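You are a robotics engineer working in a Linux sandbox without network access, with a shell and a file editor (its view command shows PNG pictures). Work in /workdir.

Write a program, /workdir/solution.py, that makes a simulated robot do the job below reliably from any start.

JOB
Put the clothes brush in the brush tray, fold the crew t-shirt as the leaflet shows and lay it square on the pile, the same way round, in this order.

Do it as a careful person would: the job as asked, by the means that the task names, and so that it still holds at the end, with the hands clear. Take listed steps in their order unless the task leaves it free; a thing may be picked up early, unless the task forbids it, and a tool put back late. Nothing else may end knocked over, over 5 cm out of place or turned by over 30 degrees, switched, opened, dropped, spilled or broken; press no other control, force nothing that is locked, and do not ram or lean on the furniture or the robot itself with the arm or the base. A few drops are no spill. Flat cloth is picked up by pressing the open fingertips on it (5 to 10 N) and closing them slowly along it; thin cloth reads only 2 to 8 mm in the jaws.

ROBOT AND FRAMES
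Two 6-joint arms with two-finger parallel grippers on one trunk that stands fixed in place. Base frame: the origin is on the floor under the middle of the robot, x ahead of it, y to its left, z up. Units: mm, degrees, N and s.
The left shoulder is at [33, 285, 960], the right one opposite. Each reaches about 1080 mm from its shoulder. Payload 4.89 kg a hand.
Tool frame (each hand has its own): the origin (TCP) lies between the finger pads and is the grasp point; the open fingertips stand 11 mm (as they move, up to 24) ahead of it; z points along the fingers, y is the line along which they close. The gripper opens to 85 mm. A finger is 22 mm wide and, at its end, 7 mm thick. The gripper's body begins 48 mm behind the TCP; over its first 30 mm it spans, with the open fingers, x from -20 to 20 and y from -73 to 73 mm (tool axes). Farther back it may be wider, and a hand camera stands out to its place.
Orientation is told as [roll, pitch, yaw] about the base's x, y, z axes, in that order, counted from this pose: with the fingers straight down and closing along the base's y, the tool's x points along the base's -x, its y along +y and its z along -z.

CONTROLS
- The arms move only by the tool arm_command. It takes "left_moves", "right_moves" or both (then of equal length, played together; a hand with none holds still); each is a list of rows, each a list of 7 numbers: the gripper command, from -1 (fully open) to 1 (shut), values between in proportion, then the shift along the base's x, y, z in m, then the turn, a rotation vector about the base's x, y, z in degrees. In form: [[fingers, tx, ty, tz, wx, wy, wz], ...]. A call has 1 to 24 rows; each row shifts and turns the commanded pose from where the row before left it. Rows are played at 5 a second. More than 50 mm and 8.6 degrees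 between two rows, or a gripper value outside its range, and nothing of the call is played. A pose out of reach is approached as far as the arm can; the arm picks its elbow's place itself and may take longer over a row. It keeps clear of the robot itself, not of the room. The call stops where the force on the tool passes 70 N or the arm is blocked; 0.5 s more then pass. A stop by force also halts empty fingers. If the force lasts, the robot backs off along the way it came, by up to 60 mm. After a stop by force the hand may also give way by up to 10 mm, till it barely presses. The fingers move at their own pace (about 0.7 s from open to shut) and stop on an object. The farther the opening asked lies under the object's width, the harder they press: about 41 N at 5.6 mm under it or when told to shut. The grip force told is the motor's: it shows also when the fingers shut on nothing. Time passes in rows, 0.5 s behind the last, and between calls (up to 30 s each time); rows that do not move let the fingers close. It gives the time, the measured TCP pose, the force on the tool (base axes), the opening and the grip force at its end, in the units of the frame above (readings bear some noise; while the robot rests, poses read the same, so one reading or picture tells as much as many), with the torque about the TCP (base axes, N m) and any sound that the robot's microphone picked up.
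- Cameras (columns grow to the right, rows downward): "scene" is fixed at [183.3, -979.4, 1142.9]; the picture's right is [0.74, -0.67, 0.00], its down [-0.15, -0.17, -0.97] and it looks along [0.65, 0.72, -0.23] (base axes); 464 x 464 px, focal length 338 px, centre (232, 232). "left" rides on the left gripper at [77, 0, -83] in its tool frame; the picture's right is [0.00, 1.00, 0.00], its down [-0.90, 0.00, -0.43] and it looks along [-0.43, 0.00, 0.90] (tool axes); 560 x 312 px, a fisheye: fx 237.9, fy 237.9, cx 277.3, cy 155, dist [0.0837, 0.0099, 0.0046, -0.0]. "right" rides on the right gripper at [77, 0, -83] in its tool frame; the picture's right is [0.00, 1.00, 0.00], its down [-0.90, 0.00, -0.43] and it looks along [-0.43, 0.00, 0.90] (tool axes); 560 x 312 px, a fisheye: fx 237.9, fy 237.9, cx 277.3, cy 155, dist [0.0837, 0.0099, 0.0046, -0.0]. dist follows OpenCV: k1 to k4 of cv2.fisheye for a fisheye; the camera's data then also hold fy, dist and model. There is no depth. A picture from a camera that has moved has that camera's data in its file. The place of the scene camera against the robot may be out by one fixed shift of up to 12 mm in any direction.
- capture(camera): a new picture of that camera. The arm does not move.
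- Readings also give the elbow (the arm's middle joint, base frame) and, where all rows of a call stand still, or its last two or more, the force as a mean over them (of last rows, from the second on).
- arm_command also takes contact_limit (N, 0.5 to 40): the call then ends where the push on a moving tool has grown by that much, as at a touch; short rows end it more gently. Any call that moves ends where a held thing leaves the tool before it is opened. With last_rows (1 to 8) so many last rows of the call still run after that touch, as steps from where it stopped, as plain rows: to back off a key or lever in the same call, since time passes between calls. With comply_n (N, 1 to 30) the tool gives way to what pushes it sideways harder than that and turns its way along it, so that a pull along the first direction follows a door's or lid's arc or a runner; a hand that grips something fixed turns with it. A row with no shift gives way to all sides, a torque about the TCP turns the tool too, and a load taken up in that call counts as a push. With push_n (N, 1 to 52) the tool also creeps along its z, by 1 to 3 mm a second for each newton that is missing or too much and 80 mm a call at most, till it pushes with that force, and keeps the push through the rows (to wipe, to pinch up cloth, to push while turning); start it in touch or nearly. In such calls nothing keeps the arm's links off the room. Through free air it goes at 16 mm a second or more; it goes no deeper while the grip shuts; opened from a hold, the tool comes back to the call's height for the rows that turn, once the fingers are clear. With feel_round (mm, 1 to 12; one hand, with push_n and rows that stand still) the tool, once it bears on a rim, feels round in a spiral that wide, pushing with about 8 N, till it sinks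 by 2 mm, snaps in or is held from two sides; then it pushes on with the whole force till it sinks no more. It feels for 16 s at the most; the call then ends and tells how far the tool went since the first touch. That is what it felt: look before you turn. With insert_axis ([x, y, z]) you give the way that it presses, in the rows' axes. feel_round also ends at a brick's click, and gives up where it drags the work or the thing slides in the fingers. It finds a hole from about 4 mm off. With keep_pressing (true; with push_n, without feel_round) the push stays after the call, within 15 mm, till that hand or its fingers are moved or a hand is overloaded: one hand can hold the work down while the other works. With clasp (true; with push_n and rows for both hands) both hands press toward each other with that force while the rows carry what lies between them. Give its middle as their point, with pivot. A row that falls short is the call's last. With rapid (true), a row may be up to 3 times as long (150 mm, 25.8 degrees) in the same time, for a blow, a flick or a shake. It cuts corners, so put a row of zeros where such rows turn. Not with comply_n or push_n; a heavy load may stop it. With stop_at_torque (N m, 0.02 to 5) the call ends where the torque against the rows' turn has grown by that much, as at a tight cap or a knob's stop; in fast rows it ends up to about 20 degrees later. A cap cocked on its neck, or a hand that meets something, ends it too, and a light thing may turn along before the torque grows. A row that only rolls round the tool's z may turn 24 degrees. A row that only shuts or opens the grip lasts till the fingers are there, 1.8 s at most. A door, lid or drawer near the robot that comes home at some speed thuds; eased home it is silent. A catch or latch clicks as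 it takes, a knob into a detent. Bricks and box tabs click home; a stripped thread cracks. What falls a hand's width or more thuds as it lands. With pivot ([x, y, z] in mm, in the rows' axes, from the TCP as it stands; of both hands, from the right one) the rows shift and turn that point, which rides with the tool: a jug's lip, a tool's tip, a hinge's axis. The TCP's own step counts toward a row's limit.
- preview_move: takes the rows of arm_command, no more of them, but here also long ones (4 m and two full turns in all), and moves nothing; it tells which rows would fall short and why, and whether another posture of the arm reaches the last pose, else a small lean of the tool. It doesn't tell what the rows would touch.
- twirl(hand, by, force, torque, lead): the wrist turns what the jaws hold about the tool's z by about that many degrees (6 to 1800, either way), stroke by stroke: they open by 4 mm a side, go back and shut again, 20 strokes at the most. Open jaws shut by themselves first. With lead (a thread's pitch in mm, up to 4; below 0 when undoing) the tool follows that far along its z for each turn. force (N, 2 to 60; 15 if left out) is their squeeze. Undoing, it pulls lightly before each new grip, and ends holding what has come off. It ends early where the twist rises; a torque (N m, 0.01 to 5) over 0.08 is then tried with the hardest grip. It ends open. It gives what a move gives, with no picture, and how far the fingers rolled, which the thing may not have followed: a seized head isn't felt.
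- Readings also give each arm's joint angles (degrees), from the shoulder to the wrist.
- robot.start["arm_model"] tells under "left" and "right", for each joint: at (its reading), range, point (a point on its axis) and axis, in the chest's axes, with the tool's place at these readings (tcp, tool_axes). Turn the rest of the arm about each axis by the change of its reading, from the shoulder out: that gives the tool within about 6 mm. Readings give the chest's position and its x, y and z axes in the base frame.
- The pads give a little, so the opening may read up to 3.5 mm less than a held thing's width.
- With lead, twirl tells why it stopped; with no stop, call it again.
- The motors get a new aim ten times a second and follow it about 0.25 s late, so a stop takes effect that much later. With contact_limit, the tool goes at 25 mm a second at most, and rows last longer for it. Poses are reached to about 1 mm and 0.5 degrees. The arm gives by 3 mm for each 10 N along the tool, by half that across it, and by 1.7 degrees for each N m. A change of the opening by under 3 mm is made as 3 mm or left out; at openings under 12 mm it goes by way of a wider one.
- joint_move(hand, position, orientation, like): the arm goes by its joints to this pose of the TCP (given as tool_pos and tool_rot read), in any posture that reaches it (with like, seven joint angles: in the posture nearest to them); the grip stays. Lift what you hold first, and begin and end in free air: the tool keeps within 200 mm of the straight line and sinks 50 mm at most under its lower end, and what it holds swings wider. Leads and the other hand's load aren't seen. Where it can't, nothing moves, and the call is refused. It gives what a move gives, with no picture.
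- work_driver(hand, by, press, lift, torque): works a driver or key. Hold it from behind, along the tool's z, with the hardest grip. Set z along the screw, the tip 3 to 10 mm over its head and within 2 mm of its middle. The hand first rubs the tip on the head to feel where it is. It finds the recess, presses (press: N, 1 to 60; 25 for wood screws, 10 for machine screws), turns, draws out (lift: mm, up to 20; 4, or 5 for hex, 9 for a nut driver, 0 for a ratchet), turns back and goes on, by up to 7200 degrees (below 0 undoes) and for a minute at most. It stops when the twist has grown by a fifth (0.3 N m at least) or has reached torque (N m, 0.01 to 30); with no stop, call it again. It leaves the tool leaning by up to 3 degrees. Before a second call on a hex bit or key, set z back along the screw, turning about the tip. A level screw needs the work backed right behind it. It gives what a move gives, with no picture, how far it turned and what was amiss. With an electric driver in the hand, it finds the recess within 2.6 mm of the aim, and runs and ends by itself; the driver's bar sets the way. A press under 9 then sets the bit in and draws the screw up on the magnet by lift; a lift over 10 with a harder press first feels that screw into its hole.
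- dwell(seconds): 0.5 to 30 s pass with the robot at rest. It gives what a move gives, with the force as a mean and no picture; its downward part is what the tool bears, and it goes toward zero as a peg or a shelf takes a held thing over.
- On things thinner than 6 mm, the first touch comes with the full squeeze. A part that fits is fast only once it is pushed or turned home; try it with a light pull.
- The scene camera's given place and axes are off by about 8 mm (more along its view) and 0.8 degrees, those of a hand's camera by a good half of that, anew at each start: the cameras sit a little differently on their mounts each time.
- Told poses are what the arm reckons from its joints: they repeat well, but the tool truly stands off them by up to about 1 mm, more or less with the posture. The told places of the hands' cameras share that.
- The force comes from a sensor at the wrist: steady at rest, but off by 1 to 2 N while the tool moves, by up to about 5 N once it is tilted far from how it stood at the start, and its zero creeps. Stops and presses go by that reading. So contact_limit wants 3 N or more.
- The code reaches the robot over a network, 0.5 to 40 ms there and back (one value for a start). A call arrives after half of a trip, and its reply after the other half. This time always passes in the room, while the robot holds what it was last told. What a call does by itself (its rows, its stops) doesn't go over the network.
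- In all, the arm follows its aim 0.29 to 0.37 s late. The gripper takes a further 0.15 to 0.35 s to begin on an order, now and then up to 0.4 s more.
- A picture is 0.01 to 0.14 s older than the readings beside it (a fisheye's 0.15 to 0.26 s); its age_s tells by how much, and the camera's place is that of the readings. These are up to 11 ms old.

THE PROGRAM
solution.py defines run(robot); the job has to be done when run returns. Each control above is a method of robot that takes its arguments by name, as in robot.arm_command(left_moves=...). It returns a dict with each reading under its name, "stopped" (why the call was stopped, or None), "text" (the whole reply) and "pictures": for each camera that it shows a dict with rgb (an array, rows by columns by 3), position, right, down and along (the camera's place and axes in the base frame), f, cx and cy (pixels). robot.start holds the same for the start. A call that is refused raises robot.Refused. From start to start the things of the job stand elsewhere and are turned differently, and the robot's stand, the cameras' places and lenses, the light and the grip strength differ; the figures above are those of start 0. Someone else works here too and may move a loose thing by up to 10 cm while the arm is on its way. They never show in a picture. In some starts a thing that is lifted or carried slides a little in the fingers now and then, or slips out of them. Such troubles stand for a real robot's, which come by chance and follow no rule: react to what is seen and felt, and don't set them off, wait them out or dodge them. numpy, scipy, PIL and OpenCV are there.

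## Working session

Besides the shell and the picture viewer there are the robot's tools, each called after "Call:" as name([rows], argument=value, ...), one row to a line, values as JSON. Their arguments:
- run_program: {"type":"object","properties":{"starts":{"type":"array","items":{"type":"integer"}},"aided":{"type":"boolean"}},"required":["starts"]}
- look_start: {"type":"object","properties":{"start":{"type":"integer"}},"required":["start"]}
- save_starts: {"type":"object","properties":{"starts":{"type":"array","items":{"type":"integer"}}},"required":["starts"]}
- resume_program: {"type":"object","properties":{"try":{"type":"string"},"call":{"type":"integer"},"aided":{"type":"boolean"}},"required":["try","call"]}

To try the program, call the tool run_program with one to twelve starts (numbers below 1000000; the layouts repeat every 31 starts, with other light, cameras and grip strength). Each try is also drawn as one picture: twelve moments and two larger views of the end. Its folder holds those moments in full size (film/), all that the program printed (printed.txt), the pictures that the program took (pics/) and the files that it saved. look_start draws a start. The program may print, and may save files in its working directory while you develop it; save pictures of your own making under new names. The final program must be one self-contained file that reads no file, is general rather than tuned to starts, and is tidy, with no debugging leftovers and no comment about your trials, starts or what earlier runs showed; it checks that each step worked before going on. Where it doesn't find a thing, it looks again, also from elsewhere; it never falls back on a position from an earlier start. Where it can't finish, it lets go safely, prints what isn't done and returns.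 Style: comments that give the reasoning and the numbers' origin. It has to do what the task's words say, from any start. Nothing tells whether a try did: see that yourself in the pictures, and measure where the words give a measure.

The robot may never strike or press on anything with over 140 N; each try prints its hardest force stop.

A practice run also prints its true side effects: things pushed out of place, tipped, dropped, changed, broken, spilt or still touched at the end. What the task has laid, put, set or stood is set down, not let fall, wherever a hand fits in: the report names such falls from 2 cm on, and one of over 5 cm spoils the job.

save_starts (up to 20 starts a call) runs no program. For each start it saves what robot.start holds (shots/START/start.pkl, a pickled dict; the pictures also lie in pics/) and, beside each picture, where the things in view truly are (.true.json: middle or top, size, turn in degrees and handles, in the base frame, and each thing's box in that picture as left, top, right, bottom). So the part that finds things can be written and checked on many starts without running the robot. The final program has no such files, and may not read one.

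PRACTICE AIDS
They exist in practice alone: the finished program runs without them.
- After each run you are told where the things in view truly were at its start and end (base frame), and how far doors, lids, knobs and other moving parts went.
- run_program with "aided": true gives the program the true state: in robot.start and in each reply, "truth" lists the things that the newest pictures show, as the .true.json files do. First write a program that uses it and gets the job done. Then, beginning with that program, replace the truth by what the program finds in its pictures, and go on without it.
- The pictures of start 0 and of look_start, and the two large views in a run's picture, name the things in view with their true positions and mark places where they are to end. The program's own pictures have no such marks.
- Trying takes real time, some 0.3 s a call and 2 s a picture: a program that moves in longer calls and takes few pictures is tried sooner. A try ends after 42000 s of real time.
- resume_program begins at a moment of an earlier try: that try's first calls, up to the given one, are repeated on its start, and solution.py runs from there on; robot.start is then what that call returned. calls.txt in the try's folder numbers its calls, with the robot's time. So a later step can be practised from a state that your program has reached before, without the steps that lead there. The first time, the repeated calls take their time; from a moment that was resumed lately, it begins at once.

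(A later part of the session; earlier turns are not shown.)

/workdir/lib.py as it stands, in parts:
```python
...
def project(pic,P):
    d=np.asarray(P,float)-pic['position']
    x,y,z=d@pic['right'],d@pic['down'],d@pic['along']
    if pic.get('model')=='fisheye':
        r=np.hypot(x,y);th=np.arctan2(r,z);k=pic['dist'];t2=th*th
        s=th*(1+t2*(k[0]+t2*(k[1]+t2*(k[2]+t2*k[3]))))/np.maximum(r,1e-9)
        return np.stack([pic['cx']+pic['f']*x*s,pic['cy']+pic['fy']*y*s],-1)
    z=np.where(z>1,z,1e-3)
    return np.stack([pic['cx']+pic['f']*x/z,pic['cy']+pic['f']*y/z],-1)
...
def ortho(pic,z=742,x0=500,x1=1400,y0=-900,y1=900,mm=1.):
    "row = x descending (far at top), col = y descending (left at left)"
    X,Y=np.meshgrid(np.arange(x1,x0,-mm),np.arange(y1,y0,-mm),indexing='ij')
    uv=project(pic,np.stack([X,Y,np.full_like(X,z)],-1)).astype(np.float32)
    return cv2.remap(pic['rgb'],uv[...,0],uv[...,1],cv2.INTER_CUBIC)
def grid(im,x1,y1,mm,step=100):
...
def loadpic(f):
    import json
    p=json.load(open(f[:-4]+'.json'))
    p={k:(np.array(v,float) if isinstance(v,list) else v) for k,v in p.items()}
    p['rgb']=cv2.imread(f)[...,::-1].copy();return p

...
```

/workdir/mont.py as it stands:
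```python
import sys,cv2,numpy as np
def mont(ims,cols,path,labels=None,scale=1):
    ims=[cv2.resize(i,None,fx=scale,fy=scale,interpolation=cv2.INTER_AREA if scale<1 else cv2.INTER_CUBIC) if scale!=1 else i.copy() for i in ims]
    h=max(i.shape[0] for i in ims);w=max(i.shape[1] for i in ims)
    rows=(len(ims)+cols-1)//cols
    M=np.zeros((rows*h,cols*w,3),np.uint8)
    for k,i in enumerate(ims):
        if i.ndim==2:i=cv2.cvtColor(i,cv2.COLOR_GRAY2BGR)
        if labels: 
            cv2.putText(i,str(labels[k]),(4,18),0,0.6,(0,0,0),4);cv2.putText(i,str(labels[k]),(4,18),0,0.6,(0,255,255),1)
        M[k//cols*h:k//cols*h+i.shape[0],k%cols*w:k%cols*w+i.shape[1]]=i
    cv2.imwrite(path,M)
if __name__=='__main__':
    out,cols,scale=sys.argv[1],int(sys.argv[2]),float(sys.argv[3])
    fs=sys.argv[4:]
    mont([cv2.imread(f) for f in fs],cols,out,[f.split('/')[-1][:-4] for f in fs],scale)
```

View /workdir/v/a.png

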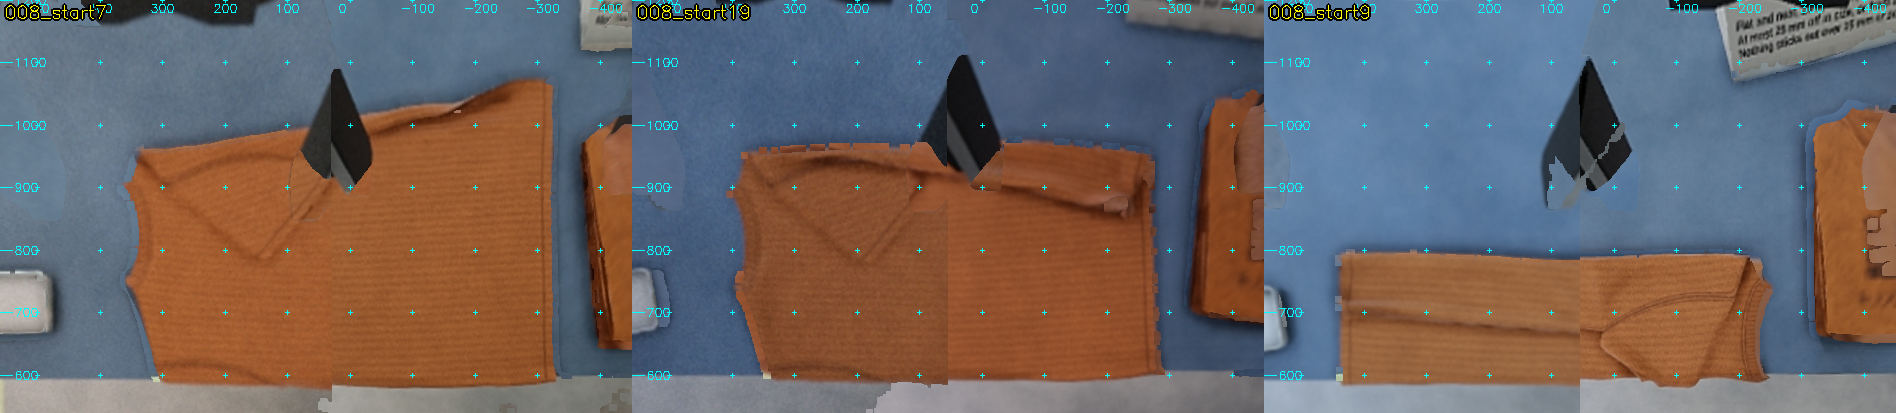

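View /workdir/v/b.png

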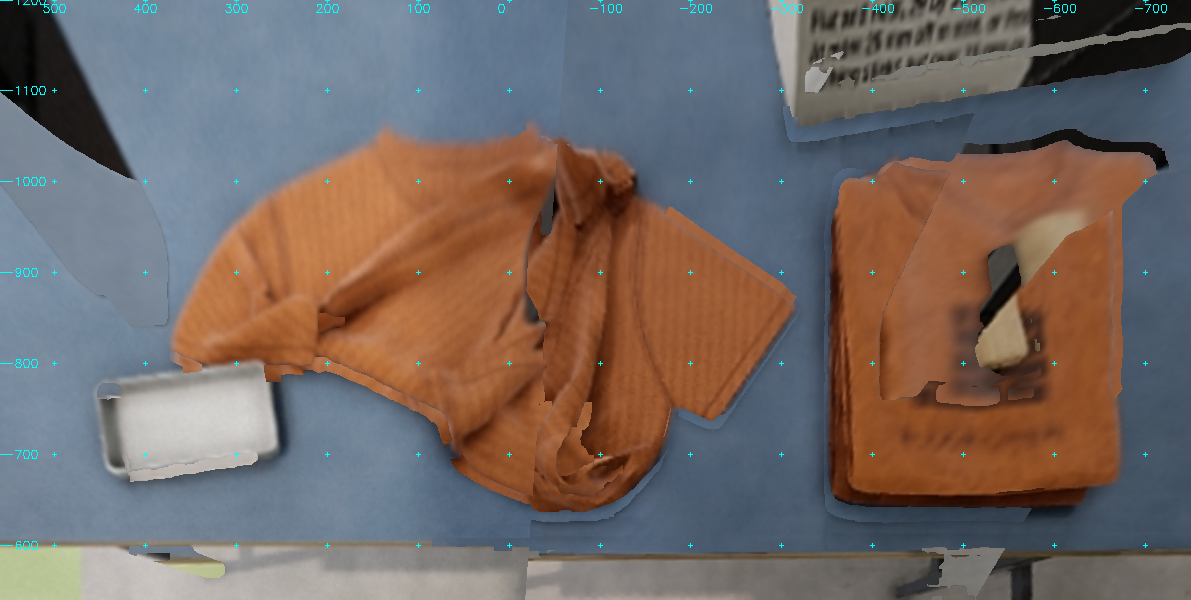

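```bash
cd /workdir; python mont.py v/a.png 3 1 runs/008_start7/pics/037_left.png runs/008_start7/pics/038_right.png runs/008_start7/pics/039_scene.png shots/3/pics/000_left.png shots/3/pics/000_right.png shots/3/pics/000_scene.png; python - <<'E'
import json
for n in range(31):
    T={}
    for c in('scene','left','right'):
        for t in json.load(open(f'shots/{n}/pics/000_{c}.true.json'))['things']:T[t['name']]=t
    s=T['orange crew t-shirt']['centre'];dx,dy=s[0]-845,s[1]-15
    f=lambda t:(t.get('centre',t.get('top'))[0]-dx,t.get('centre',t.get('top'))[1]-dy,t.get('yaw'))
    print(n,dx,dy,*[(k[:10],f(t)) for k,t in T.items() if 'orange crew t-shirt'!=k and k!='crew tray'])
E
```

```text
0 0.0 0.0 ('clothes br', (821.0, -484.0, -78.0)) ('brush tray', (726.0, 347.0, 8.0))
1 0.0 100.0 ('clothes br', (838.0, -484.0, -85.0)) ('brush tray', (698.0, 291.0, -21.0))
2 0.0 200.0 ('clothes br', (843.0, -510.0, -86.0)) ('brush tray', (677.0, 256.0, -1.0))
3 0.0 100.0 ('clothes br', (850.0, -480.0, -81.0)) ('brush tray', (694.0, 303.0, -16.0)) ('folded cre', (866.0, -492.0, -94.0))
4 0.0 50.0 ('clothes br', (848.0, -498.0, -90.0)) ('brush tray', (707.0, 260.0, 8.0))
5 0.0 100.0 ('clothes br', (846.0, -502.0, -69.0)) ('brush tray', (697.0, 304.0, -22.0))
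6 50.0 150.0 ('clothes br', (840.0, -514.0, -67.0)) ('brush tray', (703.0, 236.0, -7.0))
7 0.0 0.0 ('clothes br', (830.0, -501.0, -73.0)) ('brush tray', (720.0, 348.0, 1.0)) ('folded cre', (845.0, -501.0, -86.0))
8 0.0 200.0 ('clothes br', (807.0, -501.0, -76.0)) ('brush tray', (690.0, 207.0, -2.0))
9 0.0 50.0 ('clothes br', (833.0, -486.0, -76.0)) ('brush tray', (684.0, 325.0, 11.0)) ('folded cre', (848.0, -491.0, -90.0))
10 50.0 100.0 ('clothes br', (826.0, -471.0, -83.0)) ('brush tray', (705.0, 283.0, -20.0))
11 0.0 200.0 ('clothes br', (845.0, -522.0, -64.0)) ('brush tray', (680.0, 284.0, -3.0))
12 0.0 100.0 ('clothes br', (833.0, -492.0, -69.0)) ('brush tray', (722.0, 333.0, -9.0))
13 50.0 150.0 ('clothes br', (860.0, -499.0, -76.0)) ('brush tray', (686.0, 240.0, -1.0))
14 0.0 100.0 ('clothes br', (859.0, -519.0, -72.0)) ('brush tray', (677.0, 316.0, -6.0))
15 0.0 150.0 ('clothes br', (850.0, -499.0, -70.0)) ('brush tray', (696.0, 271.0, 18.0)) ('folded cre', (866.0, -496.0, -84.0))
16 0.0 100.0 ('clothes br', (839.0, -510.0, -69.0)) ('brush tray', (709.0, 320.0, 2.0)) ('folded cre', (854.0, -508.0, -82.0))
17 0.0 150.0 ('clothes br', (825.0, -514.0, -77.0)) ('brush tray', (724.0, 308.0, -3.0)) ('folded cre', (836.0, -526.0, -87.0))
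18 0.0 0.0 ('clothes br', (852.0, -478.0, -81.0)) ('brush tray', (727.0, 351.0, 7.0))
19 0.0 50.0 ('clothes br', (851.0, -522.0, -82.0)) ('brush tray', (709.0, 265.0, 10.0))
20 0.0 50.0 ('clothes br', (830.0, -476.0, -81.0)) ('brush tray', (705.0, 281.0, 7.0)) ('folded cre', (846.0, -487.0, -94.0))
21 0.0 200.0 ('clothes br', (818.0, -499.0, -77.0)) ('brush tray', (690.0, 219.0, -6.0)) ('folded cre', (836.0, -506.0, -91.0))
22 0.0 50.0 ('clothes br', (836.0, -508.0, -83.0)) ('brush tray', (679.0, 246.0, -5.0))
23 50.0 200.0 ('clothes br', (826.0, -515.0, -75.0)) ('brush tray', (696.0, 329.0, -17.0))
24 0.0 150.0 ('clothes br', (855.0, -526.0, -80.0)) ('brush tray', (707.0, 331.0, -3.0)) ('folded cre', (871.0, -536.0, -93.0))
25 0.0 0.0 ('clothes br', (842.0, -513.0, -90.0)) ('brush tray', (689.0, 237.0, 5.0))
26 0.0 150.0 ('clothes br', (839.0, -506.0, -82.0)) ('brush tray', (702.0, 306.0, -13.0))
27 50.0 150.0 ('clothes br', (832.0, -510.0, -85.0)) ('brush tray', (670.0, 208.0, 3.0))
28 0.0 50.0 ('clothes br', (828.0, -511.0, -69.0)) ('brush tray', (679.0, 184.0, -2.0))
29 0.0 50.0 ('clothes br', (827.0, -529.0, -78.0)) ('brush tray', (688.0, 225.0, 11.0))
30 0.0 100.0 ('clothes br', (830.0, -526.0, -77.0)) ('brush tray', (708.0, 343.0, 8.0)) ('folded cre', (847.0, -533.0, -90.0))
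```

View /workdir/v/a.png

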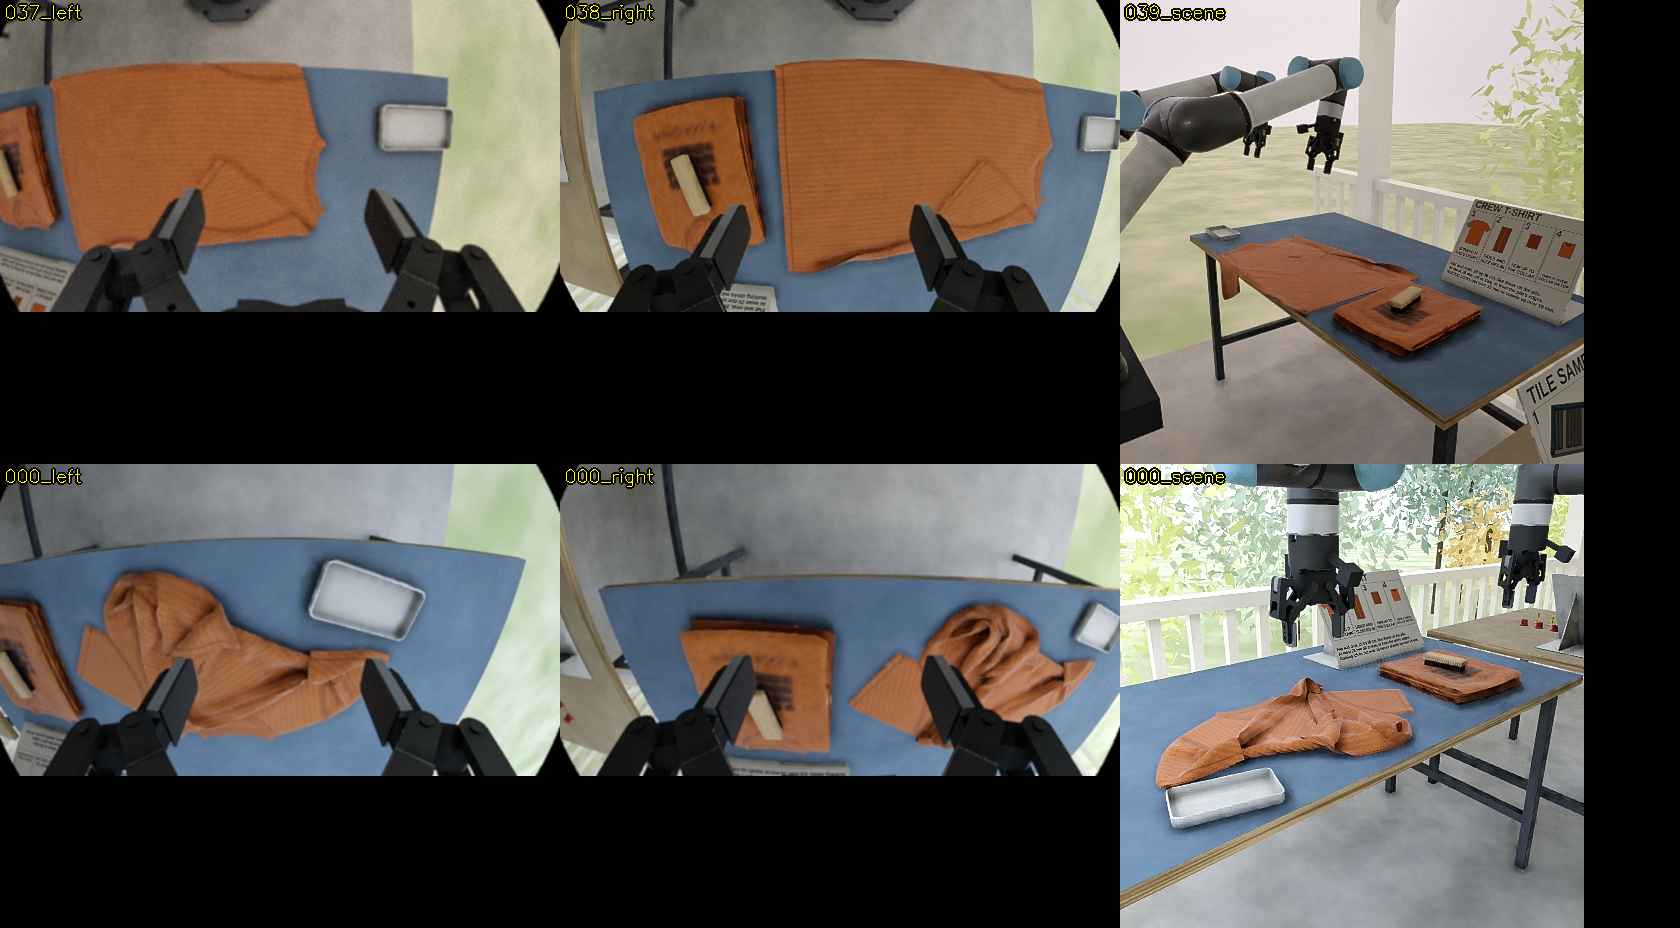

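```bash
cd /workdir; python - <<'E'
from lib import *
from mont import mont
import json
ims=[]
for n in range(31):
    T={}
    for c in('scene','left','right'):
        for t in json.load(open(f'shots/{n}/pics/000_{c}.true.json'))['things']:T[t['name']]=t
    s=T['orange crew t-shirt']['centre'];dx,dy=s[0]-845,s[1]-15
    p=loadpic(f'shots/{n}/pics/000_right.png')
    o=ortho(p,742,900+dx,1400+dx,-600+dy,0+dy,2.6)[...,::-1]
    ims.append(grid(o,1400,0,2.6))
mont(ims,8,'v/a.png',list(range(31)))
E
```

```text
(no output)
```

View /workdir/v/a.png

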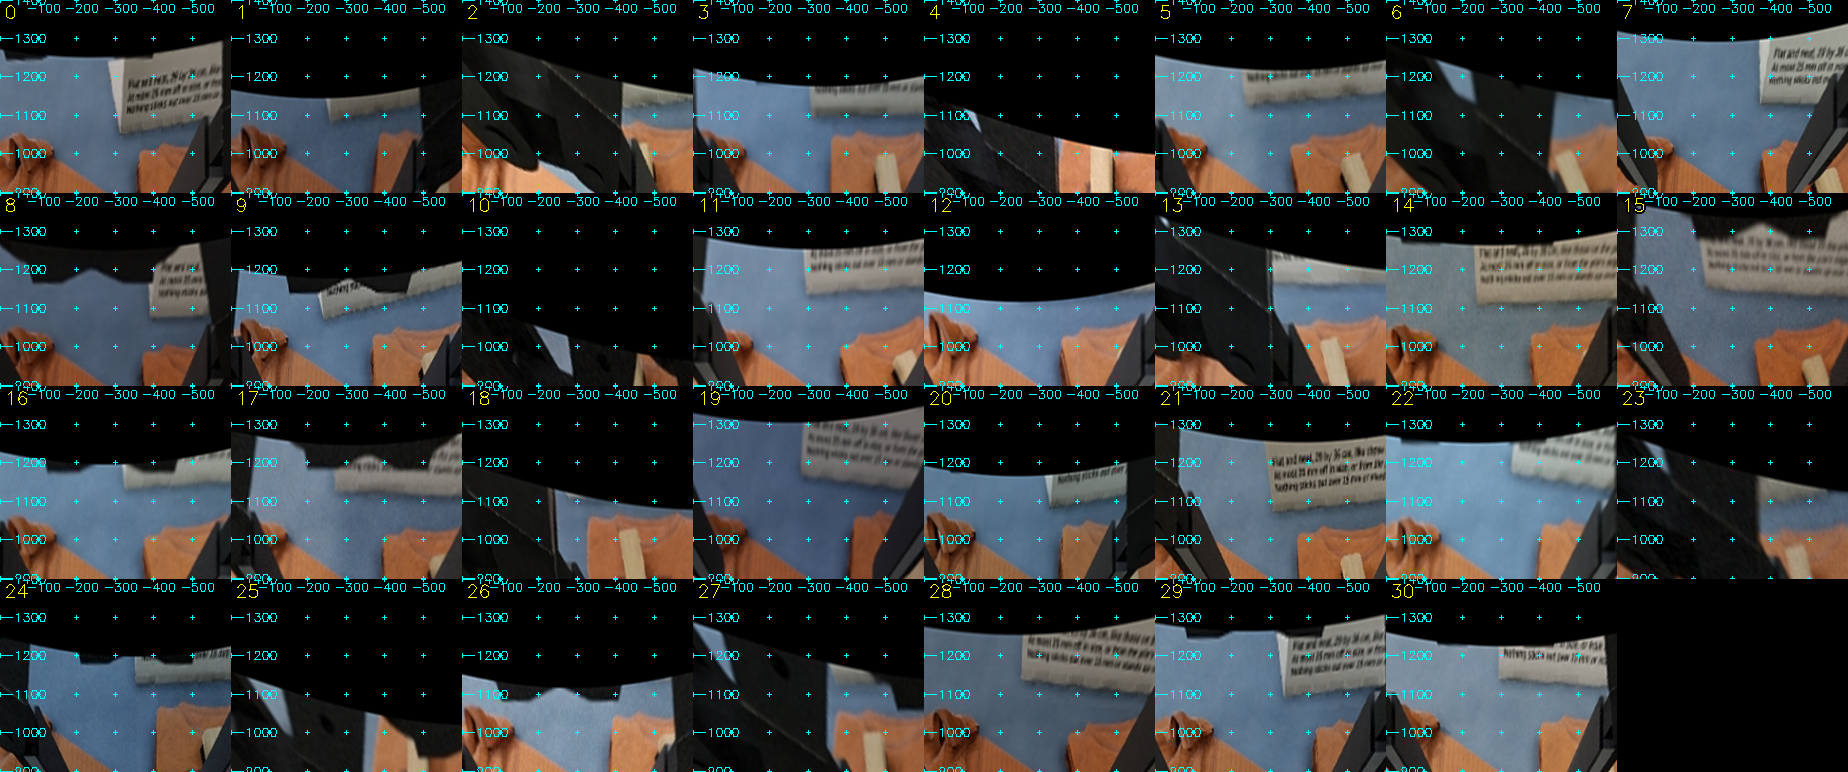

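```bash
cd /workdir; for r in 0 4 7 9 18 19 25; do echo $r; tail -1 runs/008_start$r/printed.txt; done; ls runs/008_start19/ runs/008_start19/film; python - <<'E'
import cv2
from mont import mont
ims=[]
for f in ['runs/008_start19/pics/041_scene.png','runs/008_start7/pics/039_scene.png']:
    i=cv2.imread(f);ims.append(i[190:370,40:400])
import glob
i=cv2.imread(sorted(glob.glob('runs/008_start9/pics/*scene.png'))[-1]);ims.append(i[170:350,40:400])
mont(ims,2,'v/a.png',None,2.5)
E
```

```text
0
   truth [[582.0, 384.0, 618.0], [926.0, 379.0, 752.0], [1026.0, -156.0, 762.0], [585.0, -116.0, 479.0]] [684.0, -265.0, 742.0] 0.71 762.0
4
   truth [[850.0, -57.0, 742.0], [817.0, -47.0, 780.0], [1051.0, -283.0, 759.0], [1037.0, 364.0, 742.0]] [960.0, 39.0, 744.0] 0.28 797.0
7
   truth [[1069.0, -319.0, 746.0], [593.0, -319.0, 754.0], [574.0, 220.0, 618.0], [801.0, 159.0, 746.0]] [834.0, 338.0, 742.0] 0.79 766.0
9
   truth [[575.0, 432.0, 590.0], [709.0, 431.0, 754.0], [575.0, -111.0, 727.0], [579.0, -86.0, 455.0]] [663.0, -221.0, 742.0] 0.4 766.0
18
   truth [[588.0, 357.0, 742.0], [1044.0, 331.0, 752.0], [884.0, -208.0, 745.0], [573.0, -166.0, 594.0]] [797.0, -314.0, 742.0] 0.83 759.0
19
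   truth [[839.0, -230.0, 759.0], [600.0, -280.0, 755.0], [574.0, 258.0, 608.0], [790.0, 213.0, 745.0]] [820.0, 388.0, 742.0] 0.7 781.0
25
   truth [[950.0, -320.0, 750.0], [583.0, -313.0, 626.0], [579.0, 200.0, 495.0], [1029.0, 211.0, 759.0]] [700.0, 343.0, 742.0] 0.73 766.0
runs/008_start19/:
calls.txt
film
film.png
pics
printed.txt
solution.py

runs/008_start19/film:
00_0s.png
01_7s.png
02_13s.png
03_25s.png
04_28s.png
05_31s.png
06_33s.png
07_37s.png
08_39s.png
09_47s.png
10_47s.png
11_47s.png
```

View /workdir/v/a.png

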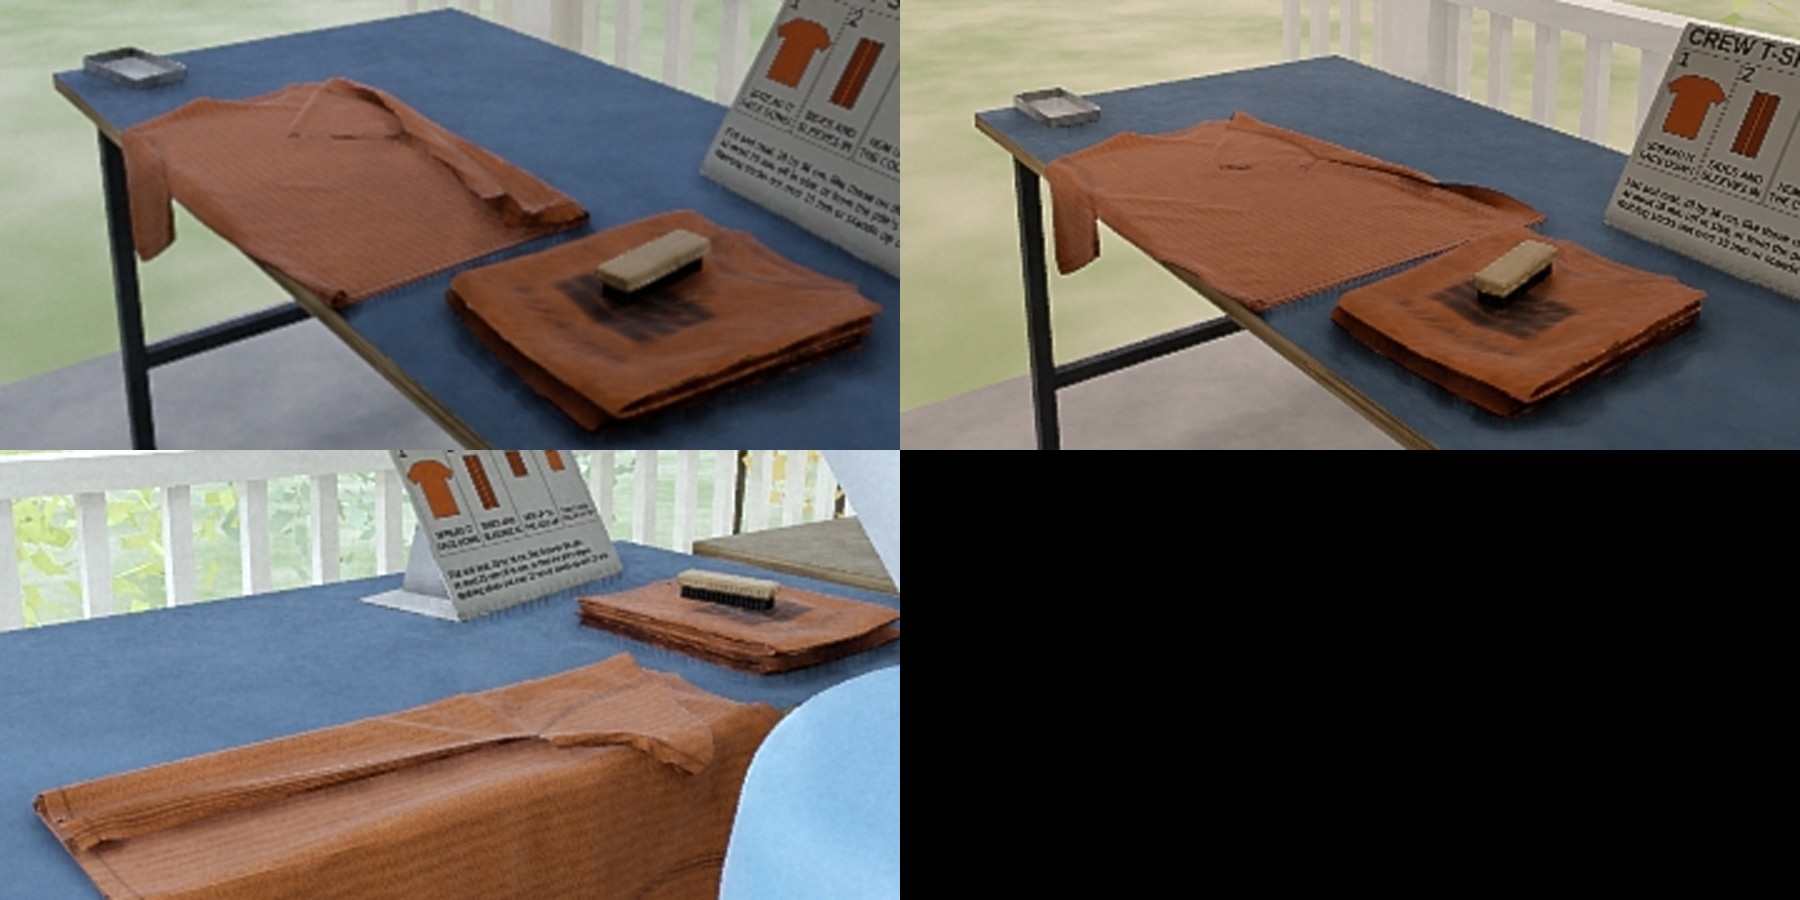

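```bash
cd /workdir; cp lib.py oldlib.py; cat > core.py <<'E'
import math
import numpy as np
import cv2
from scipy.spatial.transform import Rotation

HANDS = ('left', 'right')
TABLE = 740.0


def vec(*values):
    return np.array(values, float)


def heading(degrees):
    return vec(math.cos(math.radians(degrees)), math.sin(math.radians(degrees)))


def bearing(direction):
    return math.degrees(math.atan2(direction[1], direction[0]))


def at(xy, z):
    xy = np.asarray(xy, float)[..., :2]
    return np.concatenate([xy, np.broadcast_to(z, xy.shape[:-1])[..., None]], -1)


# ---------------------------------------------------------------- pictures

class Picture:
    """A hand camera's picture with a colour score: 0 on the table, 1 on cloth."""

    def __init__(self, data):
        self.data = data
        self.eye = np.asarray(data['position'], float)
        self.rgb = cv2.GaussianBlur(data['rgb'].astype(np.float32), (0, 0), 0.6)
        red, green, blue = np.moveaxis(self.rgb, -1, 0)
        warmth = (red - blue) / (red + blue + 6)
        lit = self.rgb.max(-1) > 50
        cold = warmth[lit & (warmth < -0.07)]
        warm = warmth[lit & (warmth > 0.35) & (green < 0.75 * red)]
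        table = np.median(cold) if cold.size > 500 else -0.22
        cloth = np.median(warm) if warm.size > 500 else 0.58
        self.score = ((warmth - table) / (cloth - table)).astype(np.float32)

    def pixel(self, points):
        d = self.data
        rel = np.asarray(points, float) - self.eye
        x, y, z = rel @ d['right'], rel @ d['down'], rel @ d['along']
        r = np.maximum(np.hypot(x, y), 1e-9)
        angle = np.arctan2(r, z)
        scale = angle * np.polyval([*d['dist'][::-1], 1], angle ** 2) / r
        return np.stack([d['cx'] + d['f'] * x * scale, d['cy'] + d['fy'] * y * scale], -1)

    def sample(self, image, points):
        """The image's values at a 2-D array of points; NaN outside the picture."""
        uv = self.pixel(points).astype(np.float32)
        return cv2.remap(image, uv[..., 0], uv[..., 1], cv2.INTER_LINEAR,
                         borderMode=cv2.BORDER_CONSTANT, borderValue=[math.nan] * 3)


def edge_offsets(picture, points, normals, z, span):
    """How far along each normal cloth gives way to bare table (NaN where it doesn't)."""
    steps = np.arange(-span - 9, span + 10, 1.0)
    s = picture.sample(picture.score, at(points[:, None] + steps[:, None] * normals[:, None], z))
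    before, inner, outer, after = s[:, :-19], s[:, 9:-10], s[:, 10:-9], s[:, 19:]
    hit = (before > 0.7) & (inner >= 0.5) & (outer < 0.5) & (after < 0.2)
    offsets = steps[9:-10] + (inner - 0.5) / np.maximum(inner - outer, 1e-6)
    offsets = np.where(hit, offsets, np.inf)
    best = offsets[np.arange(len(points)), np.abs(offsets).argmin(1)]
    return np.where(np.isfinite(best), best, np.nan)


def along_outline(corners, counts):
    points, normals = [], []
    for a, b, n in zip(corners, corners[1:], counts):
        d = (b - a) / np.linalg.norm(b - a)
        points.append(a + (np.arange(n)[:, None] + 0.5) / max(n, 1) * (b - a))
        normals.append(np.tile([d[1], -d[0]], (n, 1)))
    return np.concatenate(points), np.concatenate(normals)


def fit_outline(pictures, outline, guess, doubt, z, spans=(60, 45, 30, 20, 14, 14)):
    guess, doubt = np.array(guess, float), np.array(doubt, float)
    p = guess.copy()
    counts = np.ceil(np.linalg.norm(np.diff(outline(p), axis=0), axis=1) / 6).astype(int)
    for span in spans:
        points, normals = along_outline(outline(p), counts)
        slopes = np.stack([((along_outline(outline(p + e), counts)[0] - points) * normals).sum(1) / 0.1
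                           for e in np.eye(len(p)) * 0.1], 1)
        offsets = np.stack([edge_offsets(pic, points, normals, z, span) for pic in pictures])
        nearness = np.stack([np.linalg.norm(at(points, z) - pic.eye, axis=1) ** -4 for pic in pictures])
        nearness = nearness / nearness.max(0) * np.isfinite(offsets)
        seen = nearness.sum(0) > 0
        offset = np.nansum(offsets * nearness, 0) / np.maximum(nearness.sum(0), 1e-9)
        step = np.zeros(len(p))
        for _ in range(5):
            miss = offset - slopes @ step
            w = seen / (1 + (miss / (span / 4)) ** 2) / 10 ** 2
            step = np.linalg.solve(slopes.T @ (slopes * w[:, None]) + np.diag(doubt ** -2),
                                   slopes.T @ (w * offset) + (guess - p) / doubt ** 2)
        p += step
    miss = np.where(seen, offset - slopes @ step, np.nan)
    return p, points + normals * np.nan_to_num(offset)[:, None], miss


# ---------------------------------------------------------------- the shirt's shape

LENGTH, HALF = 677.0, 248.0
TOP_EDGE = [(0, 21), (35, 18), (60, 11), (78, 0), (92, 15), (145, 37), (207, 62), (365, 148)]
CUFF_LOW, ARMPIT = (297, 272), (HALF, 255)


class Frame:
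    """Places on the shirt: u across it, v down from the collar's points."""

    def __init__(self, x, y, angle):
        self.origin, self.angle = vec(x, y), angle
        self.up, self.across = heading(angle), heading(angle - 90)

    def __call__(self, u, v):
        return self.origin + np.multiply.outer(u, self.across) - np.multiply.outer(v, self.up)

    def of(self, xy):
        rel = np.asarray(xy)[..., :2] - self.origin
        return vec(rel @ self.across, -rel @ self.up)


def top_edge(u):
    return float(np.interp(abs(u), *zip(*TOP_EDGE)))


def shoulders(u_far, u_near):
    inner = [(u, v) for u, v in TOP_EDGE if u < 100]
    return [(u_far, top_edge(u_far)), *inner[:0:-1], *[(-u, v) for u, v in inner], (u_near, top_edge(u_near))]


def spread_outline(p):
    far_top, far_hem, near_hem, length, du, dv = p[3:]
    corners = [(far_hem, length), *shoulders(far_top, -TOP_EDGE[-2][0]),
               (-TOP_EDGE[-1][0] - du, TOP_EDGE[-1][1] + dv), (-CUFF_LOW[0] - du, CUFF_LOW[1] + dv),
               (-ARMPIT[0], ARMPIT[1]), (near_hem, length), (far_hem, length)]
    return Frame(*p[:3])(*np.transpose(corners))


def folded_outline(p):
    far_top, far_end, near_top, near_end, far_length, near_length = p[3:]
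    corners = [(far_end, far_length), *shoulders(far_top, near_top), (near_end, near_length), (far_end, far_length)]
    return Frame(*p[:3])(*np.transpose(corners))
E
cat > show.py <<'E'
from core import *
import oldlib as L, glob
from mont import mont
def topview(pics,z=745,x0=540,x1=1200,y0=-450,y1=560,mm=1.6):
    X,Y=np.meshgrid(np.arange(x1,x0,-mm),np.arange(y1,y0,-mm),indexing='ij');P=np.stack([X,Y,np.full_like(X,z)],-1)
    best=np.full(X.shape,1e9);out=np.zeros(X.shape+(3,),np.uint8)
    for p in pics:
        o=L.ortho(p,z,x0,x1,y0,y1,mm);d=np.linalg.norm(P-p['position'],axis=-1)
        uv=L.project(p,P)
        bad=(uv[...,1]>182)&((abs(uv[...,0]-190)<60+(uv[...,1]-182))&(uv[...,0]<212)|(abs(uv[...,0]-370)<60+(uv[...,1]-182))&(uv[...,0]>350))|(uv[...,1]>290)|(uv[...,1]<0)|(uv[...,0]<0)|(uv[...,0]>559)
        d=d+bad*1e4;m=d<best;out[m]=o[m];best[m]=d[m]
    im=L.grid(out[...,::-1],x1,y1,mm)
    px=lambda q:(int(round((y1-q[1])/mm)),int(round((x1-q[0])/mm)))
    return im,px
def overlay(im,px,corners=None,pts=None,marks=()):
    if corners is not None: cv2.polylines(im,[np.array([px(c) for c in corners])],False,(0,255,0),1)
    if pts is not None:
        for q in pts: cv2.circle(im,px(q),1,(255,0,255),-1)
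    for q in marks: cv2.drawMarker(im,px(q),(255,255,255),cv2.MARKER_TILTED_CROSS,9,1)
    return im
E
python - <<'E'
from show import *
import time
ims=[]
for r,g,tr in (('7',(800,370,93),[[1069,-319],[593,-319],[834,338]]),('19',(850,390,86),[[820,388],[600,-280]]),('25',(700,360,90),[[700,343],[950,-320],[1029,211]])):
    ps=[L.loadpic(sorted(glob.glob(f'runs/008_start{r}/pics/*_{h}.png'))[-1]) for h in HANDS]
    t=time.time();pics=[Picture(p) for p in ps]
    p,pts,miss=fit_outline(pics,spread_outline,[*g,140,{'7':240,'19':140,'25':240}[r],-248,677,0,0],[40,40,6,25,40,12,15,10,10],745)
    print(r,p.round(1),np.isfinite(miss).mean(),np.nanstd(miss),time.time()-t,Frame(*p[:3]).of(tr).round())
    im,px=topview(ps,mm=1.1);ims.append(overlay(im,px,spread_outline(p),pts[np.isfinite(miss)],tr))
mont(ims,2,'v/a.png')
E
```

```text
7 [ 8.218e+02  3.626e+02  9.060e+01  1.303e+02  2.390e+02 -2.480e+02
  6.844e+02  0.000e+00 -1.000e-01] 0.6259541984732825 3.5183092740713944 0.06500005722045898 [[ 241. -235.   12.]
 [ 684.  679.   25.]]
19 [ 814.3  402.6   91.9  151.2  128.9 -248.   675.9    0.     0. ] 0.5866666666666667 3.5723372839332517 0.05065345764160156 [[   5. -237.]
 [  15.  675.]]
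25 [ 696.3  361.2   90.4  232.   248.7 -248.   675.1    0.     0. ] 0.4173027989821883 1.8729597740764676 0.05085253715515137 [[  4. 249. 332.]
 [ 18. 683. 152.]]
```

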